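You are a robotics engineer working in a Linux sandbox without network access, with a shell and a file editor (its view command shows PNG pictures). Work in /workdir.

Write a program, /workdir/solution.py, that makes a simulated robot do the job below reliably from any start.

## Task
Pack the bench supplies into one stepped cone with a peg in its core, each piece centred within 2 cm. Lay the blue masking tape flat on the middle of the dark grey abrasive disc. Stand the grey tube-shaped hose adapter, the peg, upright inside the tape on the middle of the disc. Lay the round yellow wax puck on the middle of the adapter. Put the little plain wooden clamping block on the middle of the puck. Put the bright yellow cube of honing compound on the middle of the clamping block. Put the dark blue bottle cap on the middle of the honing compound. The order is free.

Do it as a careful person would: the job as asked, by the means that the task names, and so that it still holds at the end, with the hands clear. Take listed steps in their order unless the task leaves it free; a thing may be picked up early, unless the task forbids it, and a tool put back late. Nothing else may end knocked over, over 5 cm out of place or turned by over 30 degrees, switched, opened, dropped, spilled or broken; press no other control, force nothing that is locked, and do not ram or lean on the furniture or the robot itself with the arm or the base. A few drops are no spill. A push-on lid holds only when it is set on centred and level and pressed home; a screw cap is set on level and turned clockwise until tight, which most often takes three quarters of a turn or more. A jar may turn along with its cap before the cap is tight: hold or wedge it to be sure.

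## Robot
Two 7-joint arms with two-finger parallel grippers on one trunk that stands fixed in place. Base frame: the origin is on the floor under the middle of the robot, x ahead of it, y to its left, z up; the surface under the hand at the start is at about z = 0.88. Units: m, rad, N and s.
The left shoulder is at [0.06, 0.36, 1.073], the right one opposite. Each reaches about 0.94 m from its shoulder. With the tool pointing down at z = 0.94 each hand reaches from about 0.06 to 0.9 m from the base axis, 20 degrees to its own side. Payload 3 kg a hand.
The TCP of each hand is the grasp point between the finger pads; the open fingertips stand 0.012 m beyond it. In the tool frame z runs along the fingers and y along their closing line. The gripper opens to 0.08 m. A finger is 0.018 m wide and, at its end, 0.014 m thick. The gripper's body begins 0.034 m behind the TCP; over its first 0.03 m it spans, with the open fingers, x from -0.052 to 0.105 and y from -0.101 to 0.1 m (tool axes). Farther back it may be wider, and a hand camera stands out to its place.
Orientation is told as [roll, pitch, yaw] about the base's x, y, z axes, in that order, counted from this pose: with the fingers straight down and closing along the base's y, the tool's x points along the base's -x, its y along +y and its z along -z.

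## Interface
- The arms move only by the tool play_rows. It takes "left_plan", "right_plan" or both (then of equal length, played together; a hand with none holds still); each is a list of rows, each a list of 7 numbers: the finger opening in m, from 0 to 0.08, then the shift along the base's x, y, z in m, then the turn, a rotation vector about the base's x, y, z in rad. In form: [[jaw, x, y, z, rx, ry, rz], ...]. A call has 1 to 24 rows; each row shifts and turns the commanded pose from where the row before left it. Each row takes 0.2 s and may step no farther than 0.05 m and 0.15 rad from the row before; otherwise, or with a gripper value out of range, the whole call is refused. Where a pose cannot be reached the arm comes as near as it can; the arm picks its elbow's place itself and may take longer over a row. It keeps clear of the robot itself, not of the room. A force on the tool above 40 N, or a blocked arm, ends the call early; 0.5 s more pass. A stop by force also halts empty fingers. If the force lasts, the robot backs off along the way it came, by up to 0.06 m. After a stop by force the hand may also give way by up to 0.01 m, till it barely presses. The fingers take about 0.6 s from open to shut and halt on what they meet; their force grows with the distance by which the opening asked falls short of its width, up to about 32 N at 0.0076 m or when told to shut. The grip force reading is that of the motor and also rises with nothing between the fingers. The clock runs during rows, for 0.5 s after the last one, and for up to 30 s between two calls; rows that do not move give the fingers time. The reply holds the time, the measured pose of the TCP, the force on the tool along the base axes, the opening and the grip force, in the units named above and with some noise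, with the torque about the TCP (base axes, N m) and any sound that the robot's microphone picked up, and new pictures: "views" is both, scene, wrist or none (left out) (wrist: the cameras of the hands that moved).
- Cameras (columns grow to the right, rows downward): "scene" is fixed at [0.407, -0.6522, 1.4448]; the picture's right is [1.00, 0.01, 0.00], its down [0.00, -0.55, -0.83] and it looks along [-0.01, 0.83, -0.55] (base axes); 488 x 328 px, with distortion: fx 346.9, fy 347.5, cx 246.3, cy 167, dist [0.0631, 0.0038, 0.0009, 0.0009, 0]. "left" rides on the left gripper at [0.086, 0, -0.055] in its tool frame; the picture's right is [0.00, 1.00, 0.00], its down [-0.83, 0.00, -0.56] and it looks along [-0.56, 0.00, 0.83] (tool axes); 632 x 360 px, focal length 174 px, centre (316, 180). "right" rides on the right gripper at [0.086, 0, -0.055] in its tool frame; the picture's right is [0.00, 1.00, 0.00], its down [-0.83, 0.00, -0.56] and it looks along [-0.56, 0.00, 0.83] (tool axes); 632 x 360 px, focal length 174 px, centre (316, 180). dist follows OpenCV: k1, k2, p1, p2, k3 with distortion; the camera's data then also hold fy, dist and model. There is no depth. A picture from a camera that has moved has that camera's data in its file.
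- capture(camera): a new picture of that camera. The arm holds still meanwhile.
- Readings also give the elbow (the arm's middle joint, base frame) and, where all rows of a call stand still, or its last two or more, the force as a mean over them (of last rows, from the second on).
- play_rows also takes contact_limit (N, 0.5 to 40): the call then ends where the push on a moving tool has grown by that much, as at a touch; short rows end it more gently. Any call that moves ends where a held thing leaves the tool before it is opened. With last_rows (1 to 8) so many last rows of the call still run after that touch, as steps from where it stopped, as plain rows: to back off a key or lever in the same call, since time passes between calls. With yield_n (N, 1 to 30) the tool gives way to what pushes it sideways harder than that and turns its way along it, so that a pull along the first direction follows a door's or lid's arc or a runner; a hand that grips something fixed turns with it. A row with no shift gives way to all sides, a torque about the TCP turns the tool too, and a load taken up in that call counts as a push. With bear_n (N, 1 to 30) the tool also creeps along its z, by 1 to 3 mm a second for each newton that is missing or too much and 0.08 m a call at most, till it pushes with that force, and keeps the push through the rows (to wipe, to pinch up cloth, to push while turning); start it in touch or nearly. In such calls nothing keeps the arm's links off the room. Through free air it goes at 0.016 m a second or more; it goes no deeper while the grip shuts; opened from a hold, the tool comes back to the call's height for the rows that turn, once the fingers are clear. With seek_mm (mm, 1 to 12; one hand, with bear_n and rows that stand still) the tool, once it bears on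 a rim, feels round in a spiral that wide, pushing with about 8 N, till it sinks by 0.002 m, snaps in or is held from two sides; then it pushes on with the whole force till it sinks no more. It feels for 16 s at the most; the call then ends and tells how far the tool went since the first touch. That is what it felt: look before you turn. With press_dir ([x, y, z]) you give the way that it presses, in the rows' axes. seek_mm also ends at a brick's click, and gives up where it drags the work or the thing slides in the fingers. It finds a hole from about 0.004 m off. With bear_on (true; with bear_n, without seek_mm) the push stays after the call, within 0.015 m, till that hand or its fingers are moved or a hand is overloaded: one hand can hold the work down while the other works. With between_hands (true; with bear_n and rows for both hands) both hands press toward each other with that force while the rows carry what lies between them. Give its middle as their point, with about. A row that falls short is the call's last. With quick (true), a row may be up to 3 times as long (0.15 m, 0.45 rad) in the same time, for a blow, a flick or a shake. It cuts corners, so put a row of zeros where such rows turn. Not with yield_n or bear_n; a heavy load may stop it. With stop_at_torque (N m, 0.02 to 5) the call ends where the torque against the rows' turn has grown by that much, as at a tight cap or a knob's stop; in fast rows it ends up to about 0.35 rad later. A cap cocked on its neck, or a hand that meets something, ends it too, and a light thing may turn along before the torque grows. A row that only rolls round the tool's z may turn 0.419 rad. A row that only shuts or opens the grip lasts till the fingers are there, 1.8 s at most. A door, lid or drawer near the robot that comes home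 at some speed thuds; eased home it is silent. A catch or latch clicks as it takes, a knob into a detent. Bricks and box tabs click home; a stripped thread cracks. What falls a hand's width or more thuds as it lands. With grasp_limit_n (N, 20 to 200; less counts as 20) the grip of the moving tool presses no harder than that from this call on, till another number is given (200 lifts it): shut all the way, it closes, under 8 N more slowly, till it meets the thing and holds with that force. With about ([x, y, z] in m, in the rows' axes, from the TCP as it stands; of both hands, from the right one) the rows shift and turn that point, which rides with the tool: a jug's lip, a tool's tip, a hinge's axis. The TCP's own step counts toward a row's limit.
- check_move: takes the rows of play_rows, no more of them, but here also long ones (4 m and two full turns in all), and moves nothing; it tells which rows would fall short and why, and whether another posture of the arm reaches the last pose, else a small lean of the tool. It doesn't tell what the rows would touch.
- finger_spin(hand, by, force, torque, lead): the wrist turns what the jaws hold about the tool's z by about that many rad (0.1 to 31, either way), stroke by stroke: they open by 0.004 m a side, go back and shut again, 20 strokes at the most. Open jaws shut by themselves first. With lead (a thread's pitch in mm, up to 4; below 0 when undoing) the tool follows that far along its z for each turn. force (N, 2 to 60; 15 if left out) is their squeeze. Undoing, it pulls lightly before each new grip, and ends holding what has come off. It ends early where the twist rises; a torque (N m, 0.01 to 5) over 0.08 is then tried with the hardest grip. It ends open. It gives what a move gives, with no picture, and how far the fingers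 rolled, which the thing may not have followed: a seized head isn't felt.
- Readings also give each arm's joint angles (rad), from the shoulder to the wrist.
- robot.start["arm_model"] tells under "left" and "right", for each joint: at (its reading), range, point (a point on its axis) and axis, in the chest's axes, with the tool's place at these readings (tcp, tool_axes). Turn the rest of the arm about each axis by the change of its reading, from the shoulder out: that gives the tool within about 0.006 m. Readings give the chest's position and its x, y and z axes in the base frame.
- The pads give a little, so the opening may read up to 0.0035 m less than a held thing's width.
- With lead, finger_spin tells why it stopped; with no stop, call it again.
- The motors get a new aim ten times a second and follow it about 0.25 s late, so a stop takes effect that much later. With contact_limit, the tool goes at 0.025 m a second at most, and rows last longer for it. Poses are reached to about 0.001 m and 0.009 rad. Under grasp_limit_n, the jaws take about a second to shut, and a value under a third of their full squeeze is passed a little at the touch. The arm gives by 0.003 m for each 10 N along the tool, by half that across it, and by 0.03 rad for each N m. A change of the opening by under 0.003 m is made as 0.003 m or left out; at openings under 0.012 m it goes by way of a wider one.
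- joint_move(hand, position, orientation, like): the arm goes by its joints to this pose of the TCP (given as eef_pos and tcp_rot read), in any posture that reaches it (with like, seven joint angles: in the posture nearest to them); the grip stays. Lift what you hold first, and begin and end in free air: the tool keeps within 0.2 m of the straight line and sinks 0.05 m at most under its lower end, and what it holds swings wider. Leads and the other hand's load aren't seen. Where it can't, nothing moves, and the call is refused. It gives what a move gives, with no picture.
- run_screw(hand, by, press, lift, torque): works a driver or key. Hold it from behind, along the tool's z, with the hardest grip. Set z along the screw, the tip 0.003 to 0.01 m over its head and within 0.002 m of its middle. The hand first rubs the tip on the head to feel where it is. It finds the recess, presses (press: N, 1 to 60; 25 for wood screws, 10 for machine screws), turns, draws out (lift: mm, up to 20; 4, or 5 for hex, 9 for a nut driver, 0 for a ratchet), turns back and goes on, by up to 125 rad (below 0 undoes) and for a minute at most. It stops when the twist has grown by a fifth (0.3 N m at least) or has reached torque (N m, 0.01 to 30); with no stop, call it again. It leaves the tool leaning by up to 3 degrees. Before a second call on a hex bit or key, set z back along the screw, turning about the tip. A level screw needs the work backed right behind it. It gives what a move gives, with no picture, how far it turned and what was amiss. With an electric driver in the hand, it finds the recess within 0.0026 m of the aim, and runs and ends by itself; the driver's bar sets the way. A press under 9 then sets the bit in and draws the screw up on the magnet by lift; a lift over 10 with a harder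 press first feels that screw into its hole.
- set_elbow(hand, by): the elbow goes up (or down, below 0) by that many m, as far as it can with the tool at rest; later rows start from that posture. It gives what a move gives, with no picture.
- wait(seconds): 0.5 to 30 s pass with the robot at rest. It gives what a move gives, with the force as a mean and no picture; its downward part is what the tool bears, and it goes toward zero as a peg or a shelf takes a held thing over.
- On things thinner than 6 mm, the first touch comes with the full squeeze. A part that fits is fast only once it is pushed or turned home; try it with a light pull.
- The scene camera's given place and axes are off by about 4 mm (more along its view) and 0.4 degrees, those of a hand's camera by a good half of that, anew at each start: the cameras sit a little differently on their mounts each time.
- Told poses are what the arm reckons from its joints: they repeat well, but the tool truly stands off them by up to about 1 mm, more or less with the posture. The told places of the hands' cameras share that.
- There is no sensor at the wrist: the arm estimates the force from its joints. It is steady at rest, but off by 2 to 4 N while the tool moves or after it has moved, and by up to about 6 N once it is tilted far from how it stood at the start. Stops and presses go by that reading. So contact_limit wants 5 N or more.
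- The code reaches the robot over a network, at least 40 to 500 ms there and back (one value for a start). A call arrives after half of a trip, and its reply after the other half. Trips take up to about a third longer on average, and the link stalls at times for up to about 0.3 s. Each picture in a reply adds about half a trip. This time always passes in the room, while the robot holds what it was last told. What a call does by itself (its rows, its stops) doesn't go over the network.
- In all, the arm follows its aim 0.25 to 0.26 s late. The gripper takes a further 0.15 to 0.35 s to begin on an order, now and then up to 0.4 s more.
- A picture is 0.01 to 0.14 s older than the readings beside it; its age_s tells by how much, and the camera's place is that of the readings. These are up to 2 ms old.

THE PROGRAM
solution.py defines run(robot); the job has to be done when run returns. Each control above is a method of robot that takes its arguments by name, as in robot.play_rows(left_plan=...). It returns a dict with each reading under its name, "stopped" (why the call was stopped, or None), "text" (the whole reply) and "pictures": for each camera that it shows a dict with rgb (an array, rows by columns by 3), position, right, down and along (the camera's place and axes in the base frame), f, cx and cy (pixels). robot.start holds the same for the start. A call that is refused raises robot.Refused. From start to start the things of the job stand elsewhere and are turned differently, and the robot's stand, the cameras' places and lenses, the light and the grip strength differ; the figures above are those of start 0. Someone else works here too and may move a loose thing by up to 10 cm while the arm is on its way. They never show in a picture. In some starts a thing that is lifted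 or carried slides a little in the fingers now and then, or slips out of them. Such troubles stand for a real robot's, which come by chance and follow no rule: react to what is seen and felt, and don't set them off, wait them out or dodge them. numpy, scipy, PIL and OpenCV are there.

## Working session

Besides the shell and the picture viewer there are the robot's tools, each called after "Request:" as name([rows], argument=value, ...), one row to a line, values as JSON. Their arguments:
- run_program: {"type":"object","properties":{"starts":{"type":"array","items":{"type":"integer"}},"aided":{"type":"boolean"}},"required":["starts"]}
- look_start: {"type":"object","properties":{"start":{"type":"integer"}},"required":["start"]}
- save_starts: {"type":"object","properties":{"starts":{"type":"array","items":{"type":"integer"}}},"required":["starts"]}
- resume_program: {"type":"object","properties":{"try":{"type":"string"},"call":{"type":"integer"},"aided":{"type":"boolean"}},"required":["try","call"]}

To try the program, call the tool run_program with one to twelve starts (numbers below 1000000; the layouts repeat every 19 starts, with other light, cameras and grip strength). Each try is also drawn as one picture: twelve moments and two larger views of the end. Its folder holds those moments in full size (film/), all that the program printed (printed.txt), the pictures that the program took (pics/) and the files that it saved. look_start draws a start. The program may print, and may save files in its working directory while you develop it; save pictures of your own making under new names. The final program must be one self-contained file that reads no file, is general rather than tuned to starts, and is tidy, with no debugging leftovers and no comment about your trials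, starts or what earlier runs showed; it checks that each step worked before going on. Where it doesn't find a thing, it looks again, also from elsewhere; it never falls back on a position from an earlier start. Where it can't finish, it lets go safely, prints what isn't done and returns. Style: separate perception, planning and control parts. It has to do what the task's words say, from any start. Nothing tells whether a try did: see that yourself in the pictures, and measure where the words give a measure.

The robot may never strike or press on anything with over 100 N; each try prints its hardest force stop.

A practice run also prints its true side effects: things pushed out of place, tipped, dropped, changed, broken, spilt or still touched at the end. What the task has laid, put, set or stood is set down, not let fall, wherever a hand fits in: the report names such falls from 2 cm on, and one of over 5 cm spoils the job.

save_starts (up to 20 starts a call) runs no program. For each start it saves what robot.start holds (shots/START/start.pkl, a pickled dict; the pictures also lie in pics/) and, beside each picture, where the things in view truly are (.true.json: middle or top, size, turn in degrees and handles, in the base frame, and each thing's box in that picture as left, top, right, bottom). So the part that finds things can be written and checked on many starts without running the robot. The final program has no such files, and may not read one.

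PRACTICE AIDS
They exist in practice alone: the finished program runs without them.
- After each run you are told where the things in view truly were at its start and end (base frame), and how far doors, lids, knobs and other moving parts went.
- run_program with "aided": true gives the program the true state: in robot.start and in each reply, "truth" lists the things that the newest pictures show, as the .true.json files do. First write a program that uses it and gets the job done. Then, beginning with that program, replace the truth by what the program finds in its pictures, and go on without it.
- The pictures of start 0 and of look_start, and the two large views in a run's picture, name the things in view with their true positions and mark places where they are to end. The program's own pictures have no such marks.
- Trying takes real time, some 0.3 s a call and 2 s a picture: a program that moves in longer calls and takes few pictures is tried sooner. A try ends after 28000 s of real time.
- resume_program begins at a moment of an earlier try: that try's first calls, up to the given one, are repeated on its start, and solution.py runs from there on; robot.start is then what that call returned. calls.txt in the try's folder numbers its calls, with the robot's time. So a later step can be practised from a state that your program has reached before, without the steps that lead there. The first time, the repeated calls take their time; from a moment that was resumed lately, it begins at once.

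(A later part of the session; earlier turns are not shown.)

```bash
cd /workdir && cat src/p1_model.py src/p2_pieces.py
```

```text
"""Stacks the bench supplies into one stepped cone.

The file has four parts: the models of the pieces and the hand, perception
(silhouette fitting in the hand cameras' pictures), planning (grips, set-downs
and carrying paths) and control (the arms and the job itself).
"""
import heapq
import math
from collections import Counter
from dataclasses import dataclass, replace
from enum import Enum

import cv2
import numpy as np
from scipy import ndimage
from scipy.optimize import least_squares
from scipy.spatial import ConvexHull
from scipy.spatial.transform import Rotation

# =============================================================================
# Models
# =============================================================================

BENCH_Z = 0.88
UP = np.array([0.0, 0.0, 1.0])
TOOL_DOWN = np.diag([-1.0, 1.0, -1.0])
SHOULDERS = {"left": np.array([0.06, 0.36, 1.073]), "right": np.array([0.06, -0.36, 1.073])}
HANDS = tuple(SHOULDERS)


def turn(vector):
    """The rotation matrix of a rotation vector."""
    return cv2.Rodrigues(np.asarray(vector, float))[0]


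def turn_between(start, end):
    """The rotation vector, about the base's axes, from one orientation to another."""
    return Rotation.from_matrix(end @ start.T).as_rotvec()


def tool_axes(yaw=0.0, pitch=0.0, roll=0.0):
    return Rotation.from_euler("xyz", [roll, pitch, yaw]).as_matrix() @ TOOL_DOWN


def unit(vector):
    return vector / max(np.linalg.norm(vector), 1e-12)


def angle_between(a, b):
    return math.acos(np.clip(unit(a) @ unit(b), -1.0, 1.0))


def apart(a, b):
    """The distance of two places as seen from above."""
    return math.hypot(a[0] - b[0], a[1] - b[1])


def upright(direction):
    """The smallest rotation that makes a direction point up."""
    direction = np.asarray(direction, float)
    axis = np.cross(direction, UP)
    if np.linalg.norm(axis) < 1e-9:
        axis = np.array([1.0, 0.0, 0.0])
    return turn(unit(axis) * angle_between(direction, UP))


def ramp(value, zero, one):
    """Runs from 0 at `zero` to 1 at `one`."""
    return np.clip((value - zero) / (one - zero), 0.0, 1.0)


@dataclass
class Pose:
    axes: np.ndarray
    place: np.ndarray

    def __matmul__(self, other):
        return Pose(self.axes @ other.axes, self.apply(other.place))

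    def apply(self, points):
        return points @ self.axes.T + self.place

    def local(self, points):
        return (points - self.place) @ self.axes

    def inverse(self):
        return Pose(self.axes.T, -self.axes.T @ self.place)

    def shifted(self, shift):
        return Pose(self.axes, self.place + shift)

    def is_near(self, other, distance, angle):
        return (np.linalg.norm(self.place - other.place) <= distance
                and np.linalg.norm(turn_between(self.axes, other.axes)) <= angle)


class Solid:
    """A convex body."""

    def __init__(self, corners):
        self.corners = np.asarray(corners, float)
        self.planes = np.unique(ConvexHull(self.corners).equations.round(6), axis=0)

    def hides(self, points, eye, margin):
        """Which of the points cannot be seen from the eye."""
        sight = eye - points
        sight /= np.linalg.norm(sight, axis=1, keepdims=True)
        height = points @ self.planes[:, :3].T + self.planes[:, 3] - margin
        slope = sight @ self.planes[:, :3].T
        reach = -height / np.where(np.abs(slope) < 1e-9, 1e-9, slope)
        enter = np.where(slope < 0, reach, -np.inf).max(axis=1)
        leave = np.where(slope >= 0, reach, np.inf).min(axis=1)
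        return ((leave > np.maximum(enter, 4 * margin))
                & (enter < np.linalg.norm(eye - points, axis=1)))


def circle(radius, z, count=48):
    angles = np.linspace(0, 2 * math.pi, count, endpoint=False)
    return np.c_[radius * np.cos(angles), radius * np.sin(angles), np.full(count, z)]


def revolved(*rings):
    """The convex body through circles given as (radius, z)."""
    return Solid(np.vstack([circle(radius, z) for radius, z in rings]))


def prism(*levels):
    """The convex body through rectangles given as (half x, half y, z)."""
    return Solid([(i * x, j * y, z) for x, y, z in levels for i in (-1, 1) for j in (-1, 1)])


def box(xs, ys, zs):
    return Solid([(x, y, z) for x in xs for y in ys for z in zs])


# How much a colour looks like each material. Colours are given against the
# bench's wood: red = log(R/G), blue = log(B/G), light = log(G).

def like_grey(red, blue, light):
    return (ramp(blue, 0.05, 0.10) * ramp(blue, 0.32, 0.24)
            * ramp(red, -0.01, -0.04) * ramp(red, -0.24, -0.17))


def like_disc(red, blue, light):
    return like_grey(red, blue, light) * ramp(light, -0.2, -0.4) * ramp(light, -2.0, -1.5)


def like_adapter(red, blue, light):
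    pale = like_grey(red, blue, light) * ramp(light, 0.25, 0.05)
    bore = ramp(light, -1.0, -1.4) * ramp(blue, 0.32, 0.24) * ramp(red - blue, 0.15, 0.0)
    return np.maximum(pale, bore)


def like_tape(red, blue, light):
    return ramp(blue, 0.25, 0.45) * ramp(red, -0.14, -0.28)


def like_cap(red, blue, light):
    return (ramp(blue, 0.17, 0.28) * ramp(red, -0.07, -0.12) * ramp(red, -0.40, -0.30)
            * ramp(light, -0.3, -0.55))


def warm_hue(red, blue):
    """About 0 for lemon yellow, 0.2 for wax, 0.4 for pale wood and 0.6 for dark wood."""
    return red / np.maximum(red - blue, 0.05)


def like_puck(red, blue, light):
    hue = warm_hue(red, blue)
    return ramp(red - blue, 0.22, 0.38) * ramp(hue, 0.02, 0.07) * ramp(hue, 0.32, 0.25)


def like_block(red, blue, light):
    hue = warm_hue(red, blue)
    return ramp(red - blue, 0.10, 0.22) * ramp(hue, 0.21, 0.28) * ramp(hue, 0.60, 0.50)


def like_compound(red, blue, light):
    return ramp(red - blue, 0.30, 0.55) * ramp(warm_hue(red, blue), 0.09, 0.04)


def like_bench(red, blue, light):
    not_grey = ramp(red - blue + 0.2 * np.minimum(light, 0), -0.16, -0.10)
    not_pink = ramp(red + 0.5 * blue, 0.06, 0.035)
    return ramp(red - blue, 0.21, 0.14) * not_grey * not_pink * ramp(light, -0.75, -0.5)


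X, Y, Z, DOWNWARD = (1, 0, 0), (0, 1, 0), (0, 0, 1), (0, 0, -1)
MIDDLE = (0, 0, 0)
EITHER_WAY = (Z, DOWNWARD)


@dataclass
class Pinch:
    """A place where the fingers can take a piece, in its frame."""
    middle: tuple
    line: tuple
    width: float
    cost: float = 0.0


@dataclass(eq=False)
class Piece:
    """A piece's frame lies in its middle, with z up as it is to be stacked."""
    name: str
    parts: list
    colour: object
    pinches: tuple = ()
    round: bool = True
    ups: tuple = (Z,)            # which of its directions are to point up in the stack
    spare_ups: tuple = ()        # which will do where it cannot be turned that way
    lying_ups: tuple = ()        # which others may point up after a fall
    bore: float = 0.0            # the radius at which a ring's colour ends inside
    pale: bool = False           # whether it also ends where its hue goes on darker
    plain: float = 0.0           # an unevenness that its top stays under and its underside passes

    def __post_init__(self):
        self.corners = np.vstack([part.corners for part in self.parts])
        self.height = np.ptp(self.corners[:, 2])
        self.radius = np.linalg.norm(self.corners[:, :2], axis=1).max()
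        self.rest_ups = self.ups + self.spare_ups + self.lying_ups
        ends_alike = self.plain or DOWNWARD in self.ups
        self.distinct_ups = tuple(up for up in self.rest_ups if not (ends_alike and up == DOWNWARD))

    def foot(self, pose):
        return pose.apply(self.corners)[:, 2].min()

    def top(self, pose):
        return pose.apply(self.corners)[:, 2].max()

    def resting(self, axes, xy, level):
        """Its pose when it rests at a level, turned as given."""
        pose = Pose(axes, np.array([xy[0], xy[1], 0.0]))
        return pose.shifted(UP * (level - self.foot(pose)))

    def settled(self, axes):
        """The turn into which it tips when it is let go on a level face."""
        return upright(max((unit(axes @ up) for up in self.rest_ups), key=UP.dot)) @ axes


DISC = Piece("abrasive disc", [revolved((0.0685, -0.0043), (0.0685, 0.0043))], like_disc)
TAPE = Piece(
    "masking tape", [revolved((0.056, -0.0125), (0.056, 0.0125))], like_tape,
    (Pinch((0, 0.047, 0), Y, 0.018), Pinch((0, -0.047, 0), Y, 0.018)), ups=EITHER_WAY, bore=0.041)
ADAPTER = Piece(
    "hose adapter",
    [revolved((0.026, -0.045), (0.029, -0.014)), revolved((0.031, -0.014), (0.032, 0.017)),
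     revolved((0.033, 0.017), (0.0335, 0.045))], like_adapter,
    (Pinch((0, 0, 0.023), Y, 0.067), Pinch((0, 0, 0.034), Y, 0.067, 1.0),
     Pinch((0, 0, -0.028), Y, 0.054, 5.0)),
    spare_ups=(DOWNWARD,), lying_ups=((1, 0, -0.09),), pale=True)
PUCK = Piece(
    "wax puck", [revolved((0.0352, -0.011), (0.036, -0.009), (0.036, 0.009), (0.035, 0.011))],
    like_puck, (Pinch(MIDDLE, Y, 0.072),), ups=EITHER_WAY, lying_ups=(X,))
BLOCK = Piece(
    "clamping block", [prism((0.024, 0.0198, -0.013), (0.024, 0.0198, 0.013))], like_block,
    (Pinch(MIDDLE, X, 0.048), Pinch(MIDDLE, Y, 0.04), Pinch(MIDDLE, Z, 0.026)),
    round=False, spare_ups=(DOWNWARD, Y, X), plain=0.026)
COMPOUND = Piece(
    "honing compound",
    [Solid(np.vstack([
        prism((0.016, 0.0174, -0.013), (0.017, 0.0187, -0.0105)).corners,
        prism((0.017, 0.0097, 0.011), (0.016, 0.0075, 0.013)).corners + (0, 0.0018, 0)]))],
    like_compound,
    (Pinch(MIDDLE, X, 0.036), Pinch((0, 0, -0.006), Y, 0.038, 12.0), Pinch(MIDDLE, Z, 0.026)),
    round=False, spare_ups=(X, (-1, 0, 0), DOWNWARD), lying_ups=((0, -1, -0.33), (0, 1, -0.5)))
CAP = Piece(
    "bottle cap", [revolved((0.0148, -0.008), (0.0148, 0.006), (0.014, 0.008))], like_cap,
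    (Pinch(MIDDLE, Y, 0.03),), spare_ups=(DOWNWARD,), lying_ups=(X,), plain=0.05)

PIECES = (DISC, TAPE, ADAPTER, PUCK, BLOCK, COMPOUND, CAP)
SUPPORT = {TAPE: DISC, ADAPTER: DISC, PUCK: ADAPTER, BLOCK: PUCK, COMPOUND: BLOCK, CAP: COMPOUND}

FINGER_TIP = 0.012
FULL_OPENING = 0.08
PALM_DEPTH = 0.034
PALM = box((-0.028, 0.028), (-0.101, 0.101), (-0.06, -PALM_DEPTH))


def finger_solids(opening):
    """The fingertips and their shanks, in the tool's frame."""
    solids = []
    for side in (-1, 1):
        inner = side * opening / 2
        solids.append(box((-0.009, 0.009), (inner, inner + side * 0.014), (-0.01, FINGER_TIP)))
        solids.append(Solid([(x, inner + side * y, z) for x in (-0.011, 0.011)
                             for y, z in ((0.005, -0.008), (0.016, -0.008),
                                          (0.014, -0.036), (0.036, -0.036))]))
    return solids


def finger_points(opening):
    """Points on the fingers' undersides and outer faces, in the tool's frame."""
    profile = ((0.0, FINGER_TIP), (0.007, FINGER_TIP), (0.014, FINGER_TIP), (0.016, -0.008),
               (0.026, -0.022))
    return np.array([(x, side * (opening / 2 + y), z)
                     for side in (-1, 1) for x in (-0.009, 0.0, 0.009) for y, z in profile])


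def patch(xs, ys, z, spacing):
    xs, ys = (np.linspace(*ends, math.ceil(np.ptp(ends) / spacing) + 1) for ends in (xs, ys))
    return np.array([(x, y, z) for x in xs for y in ys])


# The gripper's flat body, the camera's stalk across it and the wrist's column.
BODY_POINTS = np.vstack(
    [patch((-0.034, 0.034), (-0.103, 0.103), z, spacing)
     for z, spacing in ((-PALM_DEPTH, 0.013), (-0.065, 0.025), (-0.1, 0.025), (-0.15, 0.035))]
    + [patch((-0.054, 0.107), (-0.028, 0.028), z, 0.015) for z in (-PALM_DEPTH, -0.075)]
    + [circle(0.055, z, 12) for z in (-0.12, -0.17, -0.22, -0.27)])
```

```bash
cd /workdir && cat src/p3_see.py
```

```text
# =============================================================================
# Perception
# =============================================================================

class Mount:
    """How a hand camera truly sits against its told place, in its own axes, and its cast."""

    SPREAD = np.array([0.002, 0.002, 0.003, 0.004, 0.004, 0.004])

    def __init__(self):
        self.set(np.zeros(6))
        self.woods = []     # the colour of the bench in the first pictures, taken from high up

    def set(self, error):
        self.error = np.array(error)
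        self.offset = Pose(turn(error[3:]), self.error[:3])


class View:
    """One picture of a hand camera."""

    # Edges are told mainly by hue, since shadows and highlights shift those of brightness.
    EDGE_MIX = np.array([[1.0, 0.0, 0.1], [-1.1, -0.9, 0.1], [0.0, 1.0, 0.1]], np.float32)

    def __init__(self, picture, mount, tool, opening):
        self.mount, self.tool = mount, tool
        axes = np.array([picture["right"], picture["down"], picture["along"]], float).T
        self.told = Pose(Rotation.from_matrix(axes).as_matrix(), np.array(picture["position"]))
        self.focal = np.array([picture["f"], picture.get("fy", picture["f"])])
        self.centre = np.array([picture["cx"], picture["cy"]]) - 0.5
        rgb = cv2.GaussianBlur(np.asarray(picture["rgb"], np.float32), (0, 0), 0.6)
        self.size = np.array(rgb.shape[1::-1])
        self.gripper = [(solid, tool) for solid in finger_solids(opening) + [PALM]]
        self.open_field = self.field_without(self.gripper, 5)
        self.colours = self._against_bench(rgb)
        self.edge_colours = rgb @ self.EDGE_MIX
        self._likeness = {}

    @property
    def camera(self):
        return self.told @ self.mount.offset

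    def project(self, points):
        """Pixels and depths of points."""
        local = self.camera.local(points)
        depth = local[..., 2]
        return local[..., :2] / np.maximum(depth, 1e-3)[..., None] * self.focal + self.centre, depth

    def contains(self, pixels, border=0):
        return ((pixels >= border) & (pixels <= self.size - 1 - border)).all(axis=-1)

    def likeness(self, colour):
        if colour not in self._likeness:
            self._likeness[colour] = np.rint(255 * colour(*self.colours)).astype(np.uint8)
        return self._likeness[colour] * np.float32(1 / 255)

    def field_without(self, bodies, border):
        """Where none of the bodies stands in the picture."""
        mask = np.ones(self.size[::-1], np.uint8)
        for solid, pose in bodies:
            pixels, depth = self.project(pose.apply(solid.corners))
            if depth.min() > 0.002:
                cv2.fillConvexPoly(mask, cv2.convexHull(pixels.round().astype(np.int32)), 0)
        return cv2.erode(mask, np.ones((2 * border + 1,) * 2, np.uint8)) > 0

    def on_bench(self):
        """For each pixel, the point where its line of sight comes down to the bench's level."""
        pixels = np.dstack(np.meshgrid(*map(np.arange, self.size)))
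        rays = np.dstack([(pixels - self.centre) / self.focal, np.ones(pixels.shape[:2])])
        rays, eye = rays @ self.camera.axes.T, self.camera.place
        return eye + rays * (BENCH_Z - eye[2]) / np.minimum(rays[..., 2:], -1e-3)

    def _against_bench(self, rgb):
        """The picture's colours, freed of exposure and cast by the bench's wood."""
        logs = np.log(rgb + 6)
        planes = [logs[..., 0] - logs[..., 1], logs[..., 2] - logs[..., 1], logs[..., 1]]
        few = np.dstack(planes)[::3, ::3][self.open_field[::3, ::3]]
        woods = self.mount.woods
        if len(woods) < 8:
            woods.append(typical(few, np.array([0.16, -0.2, 5.15]), (0.12, 0.125, 0.5)))
        red, blue, light = np.median(woods, axis=0)
        light = typical(few, np.array([red, blue, light]), (0.04, 0.06, 0.45))[2]
        return [plane - np.float32(wood) for plane, wood in zip(planes, (red, blue, light))]


def typical(colours, guess, spread):
    """The median of the colours near a guess; the guess if there are few."""
    near = colours[(np.abs(colours - guess) < spread).all(axis=1)]
    return np.median(near, axis=0) if len(near) > 200 else guess


def sample(image, pixels):
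    pixels = np.asarray(pixels, np.float32)
    return cv2.remap(np.asarray(image, np.float32), pixels[..., 0], pixels[..., 1],
                     cv2.INTER_LINEAR, borderMode=cv2.BORDER_REPLICATE)


def along_polygon(points, pixels, spacing):
    """Evenly spaced points on a closed polygon, with its outward normals in the picture."""
    steps = np.roll(pixels, -1, axis=0) - pixels
    lengths = np.linalg.norm(steps, axis=1) + 1e-9
    ends = np.cumsum(lengths)
    count = int(np.clip(ends[-1] / spacing, 20, 70))
    at = (np.arange(count) + 0.5) * ends[-1] / count
    edge = np.searchsorted(ends, at)
    share = 1 - (ends[edge] - at) / lengths[edge]
    on_edge = points[edge] + share[:, None] * (np.roll(points, -1, axis=0) - points)[edge]
    normals = steps[edge][:, ::-1] * (1, -1) / lengths[edge, None]
    outward = np.sign((normals * (pixels[edge] - pixels.mean(axis=0))).sum())
    return on_edge, normals * outward


def outline(piece, pose, view, others):
    """Points of a piece's outline in its frame, their normals, and the share in sight."""
    eye = view.camera.place
    points, normals = [], []
    for part in piece.parts:
        pixels, depth = view.project(pose.apply(part.corners))
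        if depth.min() < 0.015:
            return np.zeros((0, 3)), np.zeros((0, 2)), 0.0
        order = cv2.convexHull(pixels.astype(np.float32), returnPoints=False)[:, 0]
        rim, rim_normals = along_polygon(part.corners[order], pixels[order], 3.0)
        keep = np.ones(len(rim), bool)
        for other in piece.parts:
            if other is not part:
                beyond = rim + 0.1 * (rim - pose.local(eye)) / np.linalg.norm(rim - pose.local(eye))
                keep &= ~other.hides(beyond, pose.local(eye), -1e-4)
        points.append(rim[keep])
        normals.append(rim_normals[keep])
    if piece.bore and abs(pose.local(eye)[2]) > 0.3 * np.linalg.norm(pose.local(eye)):
        ring = circle(piece.bore, math.copysign(piece.height / 2, pose.local(eye)[2]))
        rim, rim_normals = along_polygon(ring, view.project(pose.apply(ring))[0], 3.0)
        points.append(rim)
        normals.append(-rim_normals)
    points, normals = np.vstack(points), np.vstack(normals)
    seen = in_sight(pose.apply(points), view, others)
    return points[seen], normals[seen], seen.mean()


def in_sight(points, view, others):
    eye = view.camera.place
    pixels, depth = view.project(points)
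    seen = view.contains(pixels, 3) & (depth > 0.015)
    for solid, pose in view.gripper + others:
        if seen.any():
            seen[seen] = ~solid.hides(pose.local(points[seen]), pose.local(eye), 0.0015)
    return seen


@dataclass
class Edges:
    """Where a picture shows a piece's edge, across each point of its expected outline."""
    view: View
    points: np.ndarray
    normals: np.ndarray
    pixels: np.ndarray
    weights: np.ndarray
    share: float

    def misses(self, pose):
        return ((self.view.project(pose.apply(self.points))[0] - self.pixels) * self.normals).sum(1)


def find_edges(piece, pose, view, others, reach):
    """Looks up to `reach` metres to either side of the outline for where its colour ends."""
    points, normals, share = outline(piece, pose, view, others)
    if len(points) < 6:
        return None
    pixels, depth = view.project(pose.apply(points))
    span = float(np.clip(reach * view.focal[0] / depth.mean(), 2.5, 22))
    offsets = np.arange(-math.ceil(span) - 4, math.ceil(span) + 4.1, 0.5)
    lines = pixels[:, None] + offsets[None, :, None] * normals[:, None]
    like = ndimage.uniform_filter1d(sample(view.likeness(piece.colour), lines), 3, axis=1)
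    ending = np.clip(np.roll(like, 5, axis=1) - np.roll(like, -5, axis=1), 0, 1)
    if piece.pale:
        light = sample(view.colours[2], lines)
        darkening = ramp(np.roll(light, 3, axis=1) - np.roll(light, -3, axis=1), 0.1, 0.6)
        ending = np.maximum(ending, darkening * np.roll(like, 5, axis=1))
    colours = sample(view.edge_colours, lines)
    steep = np.linalg.norm(np.roll(colours, -1, axis=1) - np.roll(colours, 1, axis=1), axis=2)
    score = ending * np.sqrt(steep) * np.exp(-0.5 * (offsets / span) ** 2) * (abs(offsets) <= span)
    rows = np.arange(len(points))
    rough = np.clip(score.argmax(axis=1), 4, len(offsets) - 5)
    near = rough[:, None] + np.arange(-3, 4)
    pull = steep[rows[:, None], near]
    pull = np.clip(pull - 0.6 * pull.max(axis=1, keepdims=True), 0, None) + 1e-6
    found = (offsets[near] * pull).sum(axis=1) / pull.sum(axis=1)
    weights = ramp(ending[rows, rough], 0.15, 0.6) * (score.max(axis=1) > 0)
    return Edges(view, points, normals, pixels + found[:, None] * normals, weights, share)


@dataclass
class Sighting:
    pose: Pose
    match: float    # share of the outline in sight on which the pictures show its edge
    fill: float     # how much its face has its colour
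    share: float    # share of the outline in sight in the best picture

    @property
    def quality(self):
        return self.match * ramp(self.fill, 0.0, 0.7) * ramp(self.share, 0.05, 0.3)


UNSEEN = Sighting(None, 0.0, 0.0, 0.0)


def best_of(sightings):
    return max(sightings, key=lambda sighting: sighting.quality, default=UNSEEN)


def freedom(slide, rise=0.0, yaw=0.0, lean=0.0):
    """The spread of a pose along and about the base's axes."""
    return np.diag([slide, slide, rise, lean, lean, yaw])


def on_level(piece, pose):
    """The spread of a piece that only slides and turns on what it rests on."""
    return freedom(0.02, yaw=0.0 if piece.round and abs(pose.axes[2, 2]) > 0.9 else 0.4)


def in_fingers(tool):
    """The spread of a piece that may have slid between the pads."""
    x, y, z = tool.axes.T
    spread = np.zeros((6, 6))
    spread[:3, :3] = np.c_[0.004 * x, 0.001 * y, 0.005 * z]
    spread[3:, 3:] = np.c_[0.01 * x, 0.08 * y, 0.02 * z]
    return spread


def fit(piece, start, views, spread, others=(), reaches=(0.012, 0.008, 0.004, 0.003)):
    """Shifts and turns a piece from a first guess till its outline lies on the pictures' edges.

    The columns of `spread` are the likely ways of change, as shift and turn.
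    """
    others, amounts, pose = list(others), np.zeros(6), start
    for reach in reaches:
        edges = [e for v in views if (e := find_edges(piece, pose, v, others, reach))]
        for blur in (4.0, 2.0, 1.0):
            normal, gradient = np.eye(6), -amounts
            for edge in edges:
                misses, slopes = edge.misses(pose), edge_slopes(edge, pose) @ spread
                scale = max(0.7, blur * 100 * reach)
                weights = edge.weights / (1 + (misses / scale) ** 2) ** 2
                normal = normal + slopes.T @ (slopes * weights[:, None])
                gradient = gradient - slopes.T @ (misses * weights)
            amounts = amounts + np.linalg.solve(normal, gradient)
            change = spread @ amounts
            pose = Pose(turn(change[3:]) @ start.axes, start.place + change[:3])
    return judge(piece, pose, views, others)


def edge_slopes(edge, pose):
    """How the outline moves across itself, in pixels, as the piece shifts and turns."""
    camera, arms = edge.view.camera, edge.points @ pose.axes.T
    local = camera.local(arms + pose.place)
    across = edge.normals * edge.view.focal / local[:, 2:]
    by_shift = np.c_[across, -(across * local[:, :2]).sum(1) / local[:, 2]] @ camera.axes.T
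    return np.c_[by_shift, np.cross(arms, by_shift)]


def judge(piece, pose, views, others=()):
    """How well the pictures bear out a pose."""
    hits, total, coloured, probed, share = 0.0, 0, 0.0, 0, 0.0
    for view in views:
        edge = find_edges(piece, pose, view, list(others), 0.004)
        if edge is None:
            continue
        rim = pose.apply(edge.points)
        slack = 0.9 + 0.0008 * view.focal[0] / view.project(rim)[1].mean()
        hits += (edge.weights * ramp(np.abs(edge.misses(pose)), 1.5 * slack, 0.7 * slack)).sum()
        total += len(rim)
        share = max(share, edge.share)
        outward = edge.normals @ view.camera.axes[:, :2].T
        face = rim - np.array([0.003, 0.006, 0.009])[:, None, None] * outward
        bare = in_sight(face.reshape(-1, 3), view, list(others)).reshape(face.shape[:2])
        coloured += sample(view.likeness(piece.colour), view.project(face)[0])[bare].sum()
        probed += bare.sum()
    return Sighting(pose, hits / max(total, 1), float(coloured + 2) / (probed + 4), share)


def contrast(piece, pose, views, others):
    """The share of an outline that lies on a sharp edge of any colours, as even glare leaves it."""
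    sharp = []
    for view in views:
        points, normals, _ = outline(piece, pose, view, others)
        if len(points):
            pixels = view.project(pose.apply(points))[0]
            colours = sample(view.edge_colours,
                             pixels[:, None] + np.arange(-7, 8)[:, None] * normals[:, None])
            steep = np.linalg.norm(colours[:, 2:] - colours[:, :-2], axis=2)
            needed = np.maximum(0.8 * steep.max(axis=1), 2.5 * np.median(steep, axis=1))
            sharp.extend(steep[:, 4:9].max(axis=1) > np.maximum(needed, 2.0))
    return sum(sharp) / (len(sharp) + 1)


def unevenness(piece, pose, views, others):
    """How much the middle of a piece's upper end varies in brightness, by grain or by a hollow.

    Gives a value for each picture that shows it from above, near by but clear of the hand's shadow.
    """
    x, y = 0.45 * piece.corners.max(axis=0)[:2]
    face = patch((-x, x), (-y, y), math.copysign(piece.height / 2, pose.axes[2, 2]), 0.001)
    values = []
    for view in views:
        sight = view.camera.place - pose.place
        if (0.16 < np.linalg.norm(sight) < 0.26 and unit(sight)[2] > 0.6
                and in_sight(pose.apply(face), view, others).all()):
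            light = sample(view.colours[2], view.project(pose.apply(face))[0][None])[0]
            values.append(np.std(light - face @ np.linalg.lstsq(face, light, rcond=None)[0]))
    return values


def calibrate(mounts, views, poses):
    """Refines the cameras' mounts and the places of the pieces on the bench together."""
    pieces = list(poses)

    def unpack(values):
        for k, mount in enumerate(mounts):
            mount.set(values[6 * k:6 * k + 6] * Mount.SPREAD)
        changes = values[6 * len(mounts):].reshape(-1, 3) * (0.01, 0.01, 0.3)
        return {piece: Pose(turn(UP * yaw) @ poses[piece].axes, poses[piece].place + (x, y, 0))
                for piece, (x, y, yaw) in zip(pieces, changes)}

    def misses(values, edges):
        moved = unpack(values)
        return np.concatenate([3 * values] + [e.weights * e.misses(moved[p]) for p, e in edges])

    values = np.concatenate([m.error / Mount.SPREAD for m in mounts] + [np.zeros(3 * len(pieces))])
    for reach in (0.008, 0.004):
        moved = unpack(values)
        edges = [(piece, edge) for piece in pieces for view in views
                 if (edge := find_edges(piece, moved[piece], view, solids(moved, piece), reach))
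                 and edge.weights.mean() > 0.5]
        values = least_squares(misses, values, args=(edges,), loss="soft_l1", f_scale=0.7,
                               max_nfev=12).x
    return unpack(values)


def solids(poses, leave_out=None):
    """The bodies of the pieces whose poses are known."""
    return [(part, pose) for piece, pose in poses.items() if piece is not leave_out
            for part in piece.parts]
```

```bash
cd /workdir && cat src/p4_search.py
```

```text
class Chart:
    """A grid over the bench."""

    CELL = 0.005
    ORIGIN = np.array([0.15, -0.9])
    SHAPE = (181, 361)
    XY = np.moveaxis(np.indices(SHAPE), 0, -1) * CELL + ORIGIN

    @classmethod
    def cells(cls, points):
        """The indices of the cells under points."""
        index = np.rint((points[..., :2] - cls.ORIGIN) / cls.CELL).astype(int)
        return tuple(np.clip(index[..., k], 0, cls.SHAPE[k] - 1) for k in (0, 1))

    @classmethod
    def disk(cls, radius):
        span = np.arange(-math.ceil(radius / cls.CELL), math.ceil(radius / cls.CELL) + 1)
        return np.hypot(span[:, None], span) * cls.CELL <= radius + 1e-6

    @classmethod
    def widened(cls, heights, radius):
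        return cv2.dilate(heights, cls.disk(radius).astype(np.uint8))

    @classmethod
    def ring_mean(cls, image, inner, outer):
        span = np.arange(-math.ceil(outer / cls.CELL), math.ceil(outer / cls.CELL) + 1)
        radii = np.hypot(span[:, None], span) * cls.CELL
        kernel = ((radii >= inner) & (radii <= outer)).astype(np.float32)
        return cv2.filter2D(image, -1, kernel / kernel.sum(), borderType=cv2.BORDER_CONSTANT)

    @classmethod
    def seen_from(cls, view, image, field, z):
        """A picture laid on the grid at a height, and how much each cell counts in it."""
        pixels, depth = view.project(np.dstack([cls.XY, np.full(cls.SHAPE, z)]))
        pixels = np.clip(pixels, -9, 9999)
        counts = sample(field, pixels) * view.contains(pixels) * (depth > 0.03)
        return sample(image, pixels), (counts * ramp(depth, 0.8, 0.4)).astype(np.float32)


def field_for(piece, view, known):
    """Where the picture may show a piece: not on a known one, unless in another colour than its."""
    field = view.open_field
    for other, pose in known.items():
        stands_out = view.likeness(piece.colour) > view.likeness(other.colour) + 0.2
        field = field & (view.field_without(solids({other: pose}), 0) | stands_out)
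    return field


def colour_votes(views, fields, colour, z):
    """For each cell at a height: how many pictures show a colour there, and how many see it."""
    votes, voters = 0.0, 0.0
    for view, field in zip(views, fields):
        like, counts = Chart.seen_from(view, view.likeness(colour), field, z)
        votes, voters = votes + like * counts, voters + counts
    return votes, voters


def chart_bench(views):
    """How far inside the bench's edge each cell lies; below zero outside."""
    votes, voters = colour_votes(views, [view.open_field for view in views], like_bench, BENCH_Z)
    patches = ndimage.label(ndimage.binary_opening(votes > 0.6 * voters + 0.1, Chart.disk(0.01)))[0]
    largest = patches == 1 + np.argmax(np.bincount(patches.ravel(), minlength=2)[1:])
    top = np.zeros(Chart.SHAPE, np.uint8)
    if largest.any():
        cv2.fillConvexPoly(top, cv2.convexHull(cv2.findNonZero(largest.astype(np.uint8))), 1)
    inside, outside = ndimage.distance_transform_edt(top), ndimage.distance_transform_edt(1 - top)
    return (inside - outside) * Chart.CELL


def texture_agreement(views, fields, z):
    """How well the pictures' textures coincide when they are laid on the grid at a height."""
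    def blur(image, cells):
        return cv2.GaussianBlur(image, (0, 0), cells)

    total = own = weight = own_weight = 0.0
    for view, field in zip(views, fields):
        light, counts = Chart.seen_from(view, blur(view.colours[2], 0.8), field, z)
        grain = light - blur(light * counts, 1.5) / (blur(counts, 1.5) + 1e-4)
        grain *= counts / np.sqrt(blur(grain ** 2 * counts, 2) / (blur(counts, 2) + 1e-4) + 1.5e-4)
        total, own = total + grain, own + grain ** 2
        weight, own_weight = weight + counts, own_weight + counts ** 2
    return blur(total ** 2 - own, 2) / (blur(weight ** 2 - own_weight, 2) + 0.5)


def chart_clutter(views, poses, inland):
    """The heights of all things but the pieces; 0 where the bench is bare.

    What hides the bench's wood from every side gives an upper bound, which is
    lowered where the pictures' textures show a surface under it.
    """
    fields = [view.open_field & view.field_without(solids(poses), 2)
              & (inland[Chart.cells(view.on_bench())] > 0.005) for view in views]
    bound, surface, agreed = np.zeros((3,) + Chart.SHAPE, np.float32)
    standing = inland > 0.015
    for piece, pose in poses.items():
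        standing &= Chart.widened(footprint(piece, pose), 0.01) == 0
    for z in BENCH_Z + np.arange(0.005, 0.16, 0.005):
        votes, voters = colour_votes(views, fields, like_bench, z)
        if z > BENCH_Z + 0.032:
            standing &= Chart.widened(bound, 0.005) > z - 0.012
        solid = standing & (voters > 0.3) & (votes < np.minimum(0.35 * voters, 1.6))
        solid = ndimage.binary_opening(solid, np.ones((2, 2)))
        bound[solid] = z + 0.003
        agreement = texture_agreement(views, fields, z) * solid
        surface[agreement > np.maximum(agreed, 0.3)] = z + 0.006
        agreed = np.maximum(agreed, agreement)
    nearby = Chart.widened(surface, 0.04)
    lowered = np.minimum(bound, np.maximum(nearby, BENCH_Z + 0.4 * (bound - BENCH_Z)))
    return np.where(nearby > 0, lowered, bound)


def footprint(piece, pose):
    """A chart with the height of a piece's top wherever it covers the bench."""
    heights = np.zeros(Chart.SHAPE, np.float32)
    cells = np.c_[Chart.cells(pose.apply(piece.corners))[::-1]].astype(np.int32)
    return cv2.fillConvexPoly(heights, cv2.convexHull(cells), float(piece.top(pose)))


def likely_places(piece, views, known, inland, level_sets, count):
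    """Points at which the pictures agree on a patch of the piece's colour and size.

    The colour has to show at all heights of a set of levels.
    """
    fields = [field_for(piece, view, known) for view in views]
    found = []
    for levels in level_sets:
        shares = [colour_votes(views, fields, piece.colour, z) for z in levels]
        colour = np.min([votes / (voters + 0.3) for votes, voters in shares], axis=0)
        around = Chart.ring_mean(colour, piece.radius + 0.008, piece.radius + 0.022)
        score = Chart.ring_mean(colour, piece.bore, 0.85 * piece.radius + 0.002) - around
        if piece.bore:
            score -= 0.5 * Chart.ring_mean(colour, 0, 0.6 * piece.bore)
        peaks = (score == Chart.widened(score, 0.02)) & (score > 0.08) & (inland > 0)
        found += [(value, np.r_[xy, np.mean(levels)])
                  for value, xy in zip(score[peaks], Chart.XY[peaks])]
    places = []
    for _, place in sorted(found, key=lambda item: -item[0]):
        if all(np.linalg.norm(place - other) > 0.025 for other in places):
            places.append(place)
    return places[:count]


def nearest_views(views, place, count):
    """The pictures that show a place from closest by."""
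    def distance(view):
        return np.linalg.norm(view.camera.place - place)

    showing = [view for view in views
               if distance(view) < 0.55 and in_sight(place[None], view, [])[0]]
    return sorted(showing, key=distance)[:count]


def ways_to_rest(piece, ups):
    """The turns of a piece with one of the directions up, but for those that look alike."""
    for up in ups:
        if piece.round and abs(up[2]) == 1:
            count = 1
        else:
            count = 12 if piece in (ADAPTER, COMPOUND) else 6
        for step in range(count):
            yield turn(UP * step * math.pi / 6) @ upright(up)


def rough_fits(piece, guesses, views, others, spread=None):
    """Fits from each guess in two of the pictures, the best first."""
    fits = [fit(piece, guess, views[:2], on_level(piece, guess) if spread is None else spread,
                others, (0.014, 0.007)) for guess in guesses]
    return sorted(fits, key=lambda sighting: -sighting.quality)


def fit_on_bench(piece, place, ups, views, others):
    guesses = [piece.resting(axes, place, BENCH_Z) for axes in ways_to_rest(piece, ups)]
    return best_of(fit(piece, rough.pose, views, on_level(piece, rough.pose), others)
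                   for rough in rough_fits(piece, guesses, views, others)[:4])


def is_possible(piece, pose, known):
    """Whether a piece could lie so: not sunk into the bench, nor into another piece."""
    for other, at in known.items():
        middle = at.local(pose.place)
        if np.hypot(*middle[:2]) > other.bore - 0.005 and any(
                (part.planes @ np.r_[middle, 1.0]).max() < 0.002 for part in other.parts):
            return piece is TAPE    # whose middle is hollow
    return piece.foot(pose) > BENCH_Z - 0.004


def find_standing(piece, views, known, inland):
    """The best sighting of a piece that stands on the bench the right way up."""
    levels = BENCH_Z + piece.height * np.array([0.9] if piece.bore else [0.2, 0.8])
    return best_of(
        fit_on_bench(piece, place, piece.ups[:1], nearest_views(views, place, 5), solids(known))
        for place in likely_places(piece, views, known, inland, [levels], 6))


def find_fallen(piece, views, known, inland):
    """The best sighting of a piece however it lies, on the bench or on other things."""
    def best_possible(sightings):
        return best_of(s for s in sightings if s.pose and is_possible(piece, s.pose, known))

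    ups = piece.distinct_ups
    level_sets = [[z] for z in BENCH_Z + np.arange(0.01, 0.2, 0.012)]
    loose, others = freedom(0.015, 0.015, 0.4, 0.3), solids(known)
    flat, propped = [find_standing(piece, views, known, inland)], []
    for place in likely_places(piece, views, known, inland, level_sets, 6):
        near = nearest_views(views, place, 5)
        if place[2] < BENCH_Z + 0.06:
            flat.append(fit_on_bench(piece, place, ups, near, others))
        if len(near) > 1 and best_possible(flat).quality < 0.93:
            guesses = [Pose(axes, place) for axes in ways_to_rest(piece, ups)]
            for rough in rough_fits(piece, guesses, near, others, loose)[:3]:
                propped.append(fit(piece, fit(piece, rough.pose, near, loose, others).pose,
                                   near, loose, others))
    flat, propped = best_possible(flat), best_possible(propped)
    return propped if propped.quality > flat.quality + 0.06 else flat


class Verdict(Enum):
    SEEN = "the pictures bear its pose out"
    HIDDEN = "too little of it would be in sight"
    DOUBTFUL = "its colour is there, but its outline does not fit"
    GONE = "other colours show in its place"


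class Scene:
    """What is known of the bench and of where the pieces are."""

    SURE = 0.6          # the quality at which a piece is taken to be where it was
    FOUND = 0.7         # at which a missing piece is taken to be found
    CERTAIN = 0.85      # at which it is found far from where its colour still shows

    def __init__(self):
        self.poses = {}
        self.strayed = set()    # pieces that had to be found anew, and so may have turned over
        self.inland = np.full(Chart.SHAPE, 1.0)
        self.clutter = np.zeros(Chart.SHAPE, np.float32)

    def find_all(self, views, mounts):
        """Finds the bench and the pieces that stand on it, and sets the cameras right by them."""
        self.inland = chart_bench(views)
        sightings = {piece: find_standing(piece, views, {}, self.inland) for piece in PIECES}
        self.poses = calibrate(mounts, views, {piece: sighting.pose for piece, sighting
                                               in sightings.items() if sighting.quality > 0.4})
        self.inland = chart_bench(views)
        self.poses = {piece: self.poses[piece] for piece in list(self.poses)
                      if self.confirm(piece, views) is Verdict.SEEN}
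        self.chart(views)

    def chart(self, views):
        self.clutter = chart_clutter(views, self.poses, self.inland)

    def confirm(self, piece, views, held=()):
        """Checks a piece's pose in the pictures that show it best, and refines it."""
        pose, others = self.poses[piece], solids(self.poses, piece) + list(held)
        views = [view for view in views if np.linalg.norm(view.camera.place - pose.place) < 0.45
                 and apart(view.camera.place, pose.place) < view.camera.place[2] - BENCH_Z + 0.06]
        views = sorted(views, key=lambda view: -outline(piece, pose, view, others)[2])[:5]
        if not views or outline(piece, pose, views[0], others)[2] < 0.3:
            return Verdict.HIDDEN
        sighting = fit(piece, pose, views, on_level(piece, pose), others)
        if sighting.quality >= self.SURE:
            self.poses[piece] = sighting.pose
            return Verdict.SEEN
        if contrast(piece, pose, views, others) > 0.65:
            return Verdict.SEEN
        return Verdict.GONE if judge(piece, pose, views, others).fill < 0.25 else Verdict.DOUBTFUL

    def check(self, views, pieces, held=()):
        """Gives verdicts on some pieces and forgets those that are gone.

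        A piece that is seen on the stack vouches for the one that bears it.
        """
        verdicts = {}
        for piece in reversed([piece for piece in pieces if piece in self.poses]):
            verdict = self.confirm(piece, views, held)
            if any(seen is Verdict.SEEN and SUPPORT.get(upper) is piece and self.bears(piece, upper)
                   for upper, seen in verdicts.items()):
                verdict = Verdict.SEEN
            if verdict is Verdict.GONE:
                del self.poses[piece]
            verdicts[piece] = verdict
        return verdicts

    def others(self, piece):
        return {other: pose for other, pose in self.poses.items() if other is not piece}

    def bears(self, lower, upper):
        return (apart(self.poses[lower].place, self.poses[upper].place) < 0.02
                and abs(upper.foot(self.poses[upper]) - lower.top(self.poses[lower])) < 0.005)

    def missing(self):
        return [piece for piece in PIECES if piece not in self.poses]

    def update(self, views):
        """Checks the pieces in pictures from several sides and seeks those not borne out.

        Gives the places that are worth a closer look for the pieces still missing.
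        """
        verdicts, hints = self.check(views, PIECES), []
        for piece in self.missing():
            sighting = find_fallen(piece, views, self.poses, self.inland)
            if sighting.quality >= self.FOUND:
                self.take_note(piece, sighting.pose)
            elif sighting.quality > 0.1:
                hints.append((piece, sighting.pose.place))
        for piece, verdict in verdicts.items():
            if verdict is Verdict.DOUBTFUL and self.confirm(piece, views) is not Verdict.SEEN:
                self.settle_doubt(piece, views)
        for piece in self.strayed:
            if piece.plain and piece in self.poses:
                self.tell_ends(piece, views)
        return hints

    def take_note(self, piece, pose):
        self.poses[piece] = pose
        self.strayed.add(piece)

    def tell_ends(self, piece, views):
        """Turns a piece's pose over if the other one of its two like ends is seen to be up."""
        pose = self.poses[piece]
        if abs(pose.axes[2, 2]) > 0.95:
            values = unevenness(piece, pose, views, solids(self.poses, piece))
            if values and (np.median(values) > piece.plain) == (pose.axes[2, 2] > 0):
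                self.poses[piece] = Pose(pose.axes * (1, -1, -1), pose.place)

    def settle_doubt(self, piece, views):
        """Finds a piece anew, or forgets it, unless the pictures half bear its pose out."""
        pose, others = self.poses[piece], self.others(piece)
        sighting = find_fallen(piece, views, others, self.inland)
        if sighting.quality >= self.CERTAIN or (
                sighting.quality >= self.FOUND and apart(sighting.pose.place, pose.place) < 0.06):
            self.take_note(piece, sighting.pose)
        elif judge(piece, pose, nearest_views(views, pose.place, 5), solids(others)).quality < 0.35:
            del self.poses[piece]

    def piece_heights(self, leave_out=()):
        heights = np.zeros(Chart.SHAPE, np.float32)
        for piece, pose in self.poses.items():
            if piece not in leave_out:
                heights = np.maximum(heights, footprint(piece, pose))
        return heights


class Load:
    """A piece in the fingers. Its slides are measured against a picture taken at the grip."""

    def __init__(self, piece, pose, view):
        self.piece, self.origin = piece, pose
        self.in_tool = view.tool.inverse() @ pose
        sighting = fit(piece, pose, [view], in_fingers(view.tool))
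        clear = sighting.quality > 0.85 and sighting.pose.is_near(pose, 0.003, 0.16)
        self.seen = view.tool.inverse() @ (sighting.pose if clear else pose)

    def watch(self, view):
        """Takes note of a slide that both colours and edges show; tells whether there was one."""
        last = view.tool @ self.seen
        quality, sharp = self._merits(last, view)
        if quality > 0.8 or sharp > 0.9:
            return False
        pose = max(self._slid_poses(last, view), key=lambda pose: sum(self._merits(pose, view)))
        new_quality, new_sharp = self._merits(pose, view)
        if (new_quality < max(0.6, quality + 0.2) or new_sharp < sharp + 0.1
                or pose.is_near(last, 0.0025, 0.09)):
            return False
        seen = view.tool.inverse() @ pose
        self.in_tool = seen @ self.seen.inverse() @ self.in_tool
        self.seen = seen
        return True

    def _merits(self, pose, view):
        return judge(self.piece, pose, [view]).quality, contrast(self.piece, pose, [view], [])

    def _slid_poses(self, last, view):
        """The best fits among the ways in which the piece can shift and swing between the pads."""
        spread, (x, y, z) = in_fingers(view.tool), view.tool.axes.T
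        guesses = [Pose(turn(swing * y) @ last.axes, last.place + aside * x + out * z)
                   for aside in (-0.01, 0.0, 0.01) for out in (0.0, 0.009, 0.018)
                   for swing in (-0.35, 0.0, 0.35)]
        starts = [rough.pose for rough in rough_fits(self.piece, guesses, [view], [], spread)[:3]]
        return [fit(self.piece, start, [view], spread).pose for start in [last] + starts]
```

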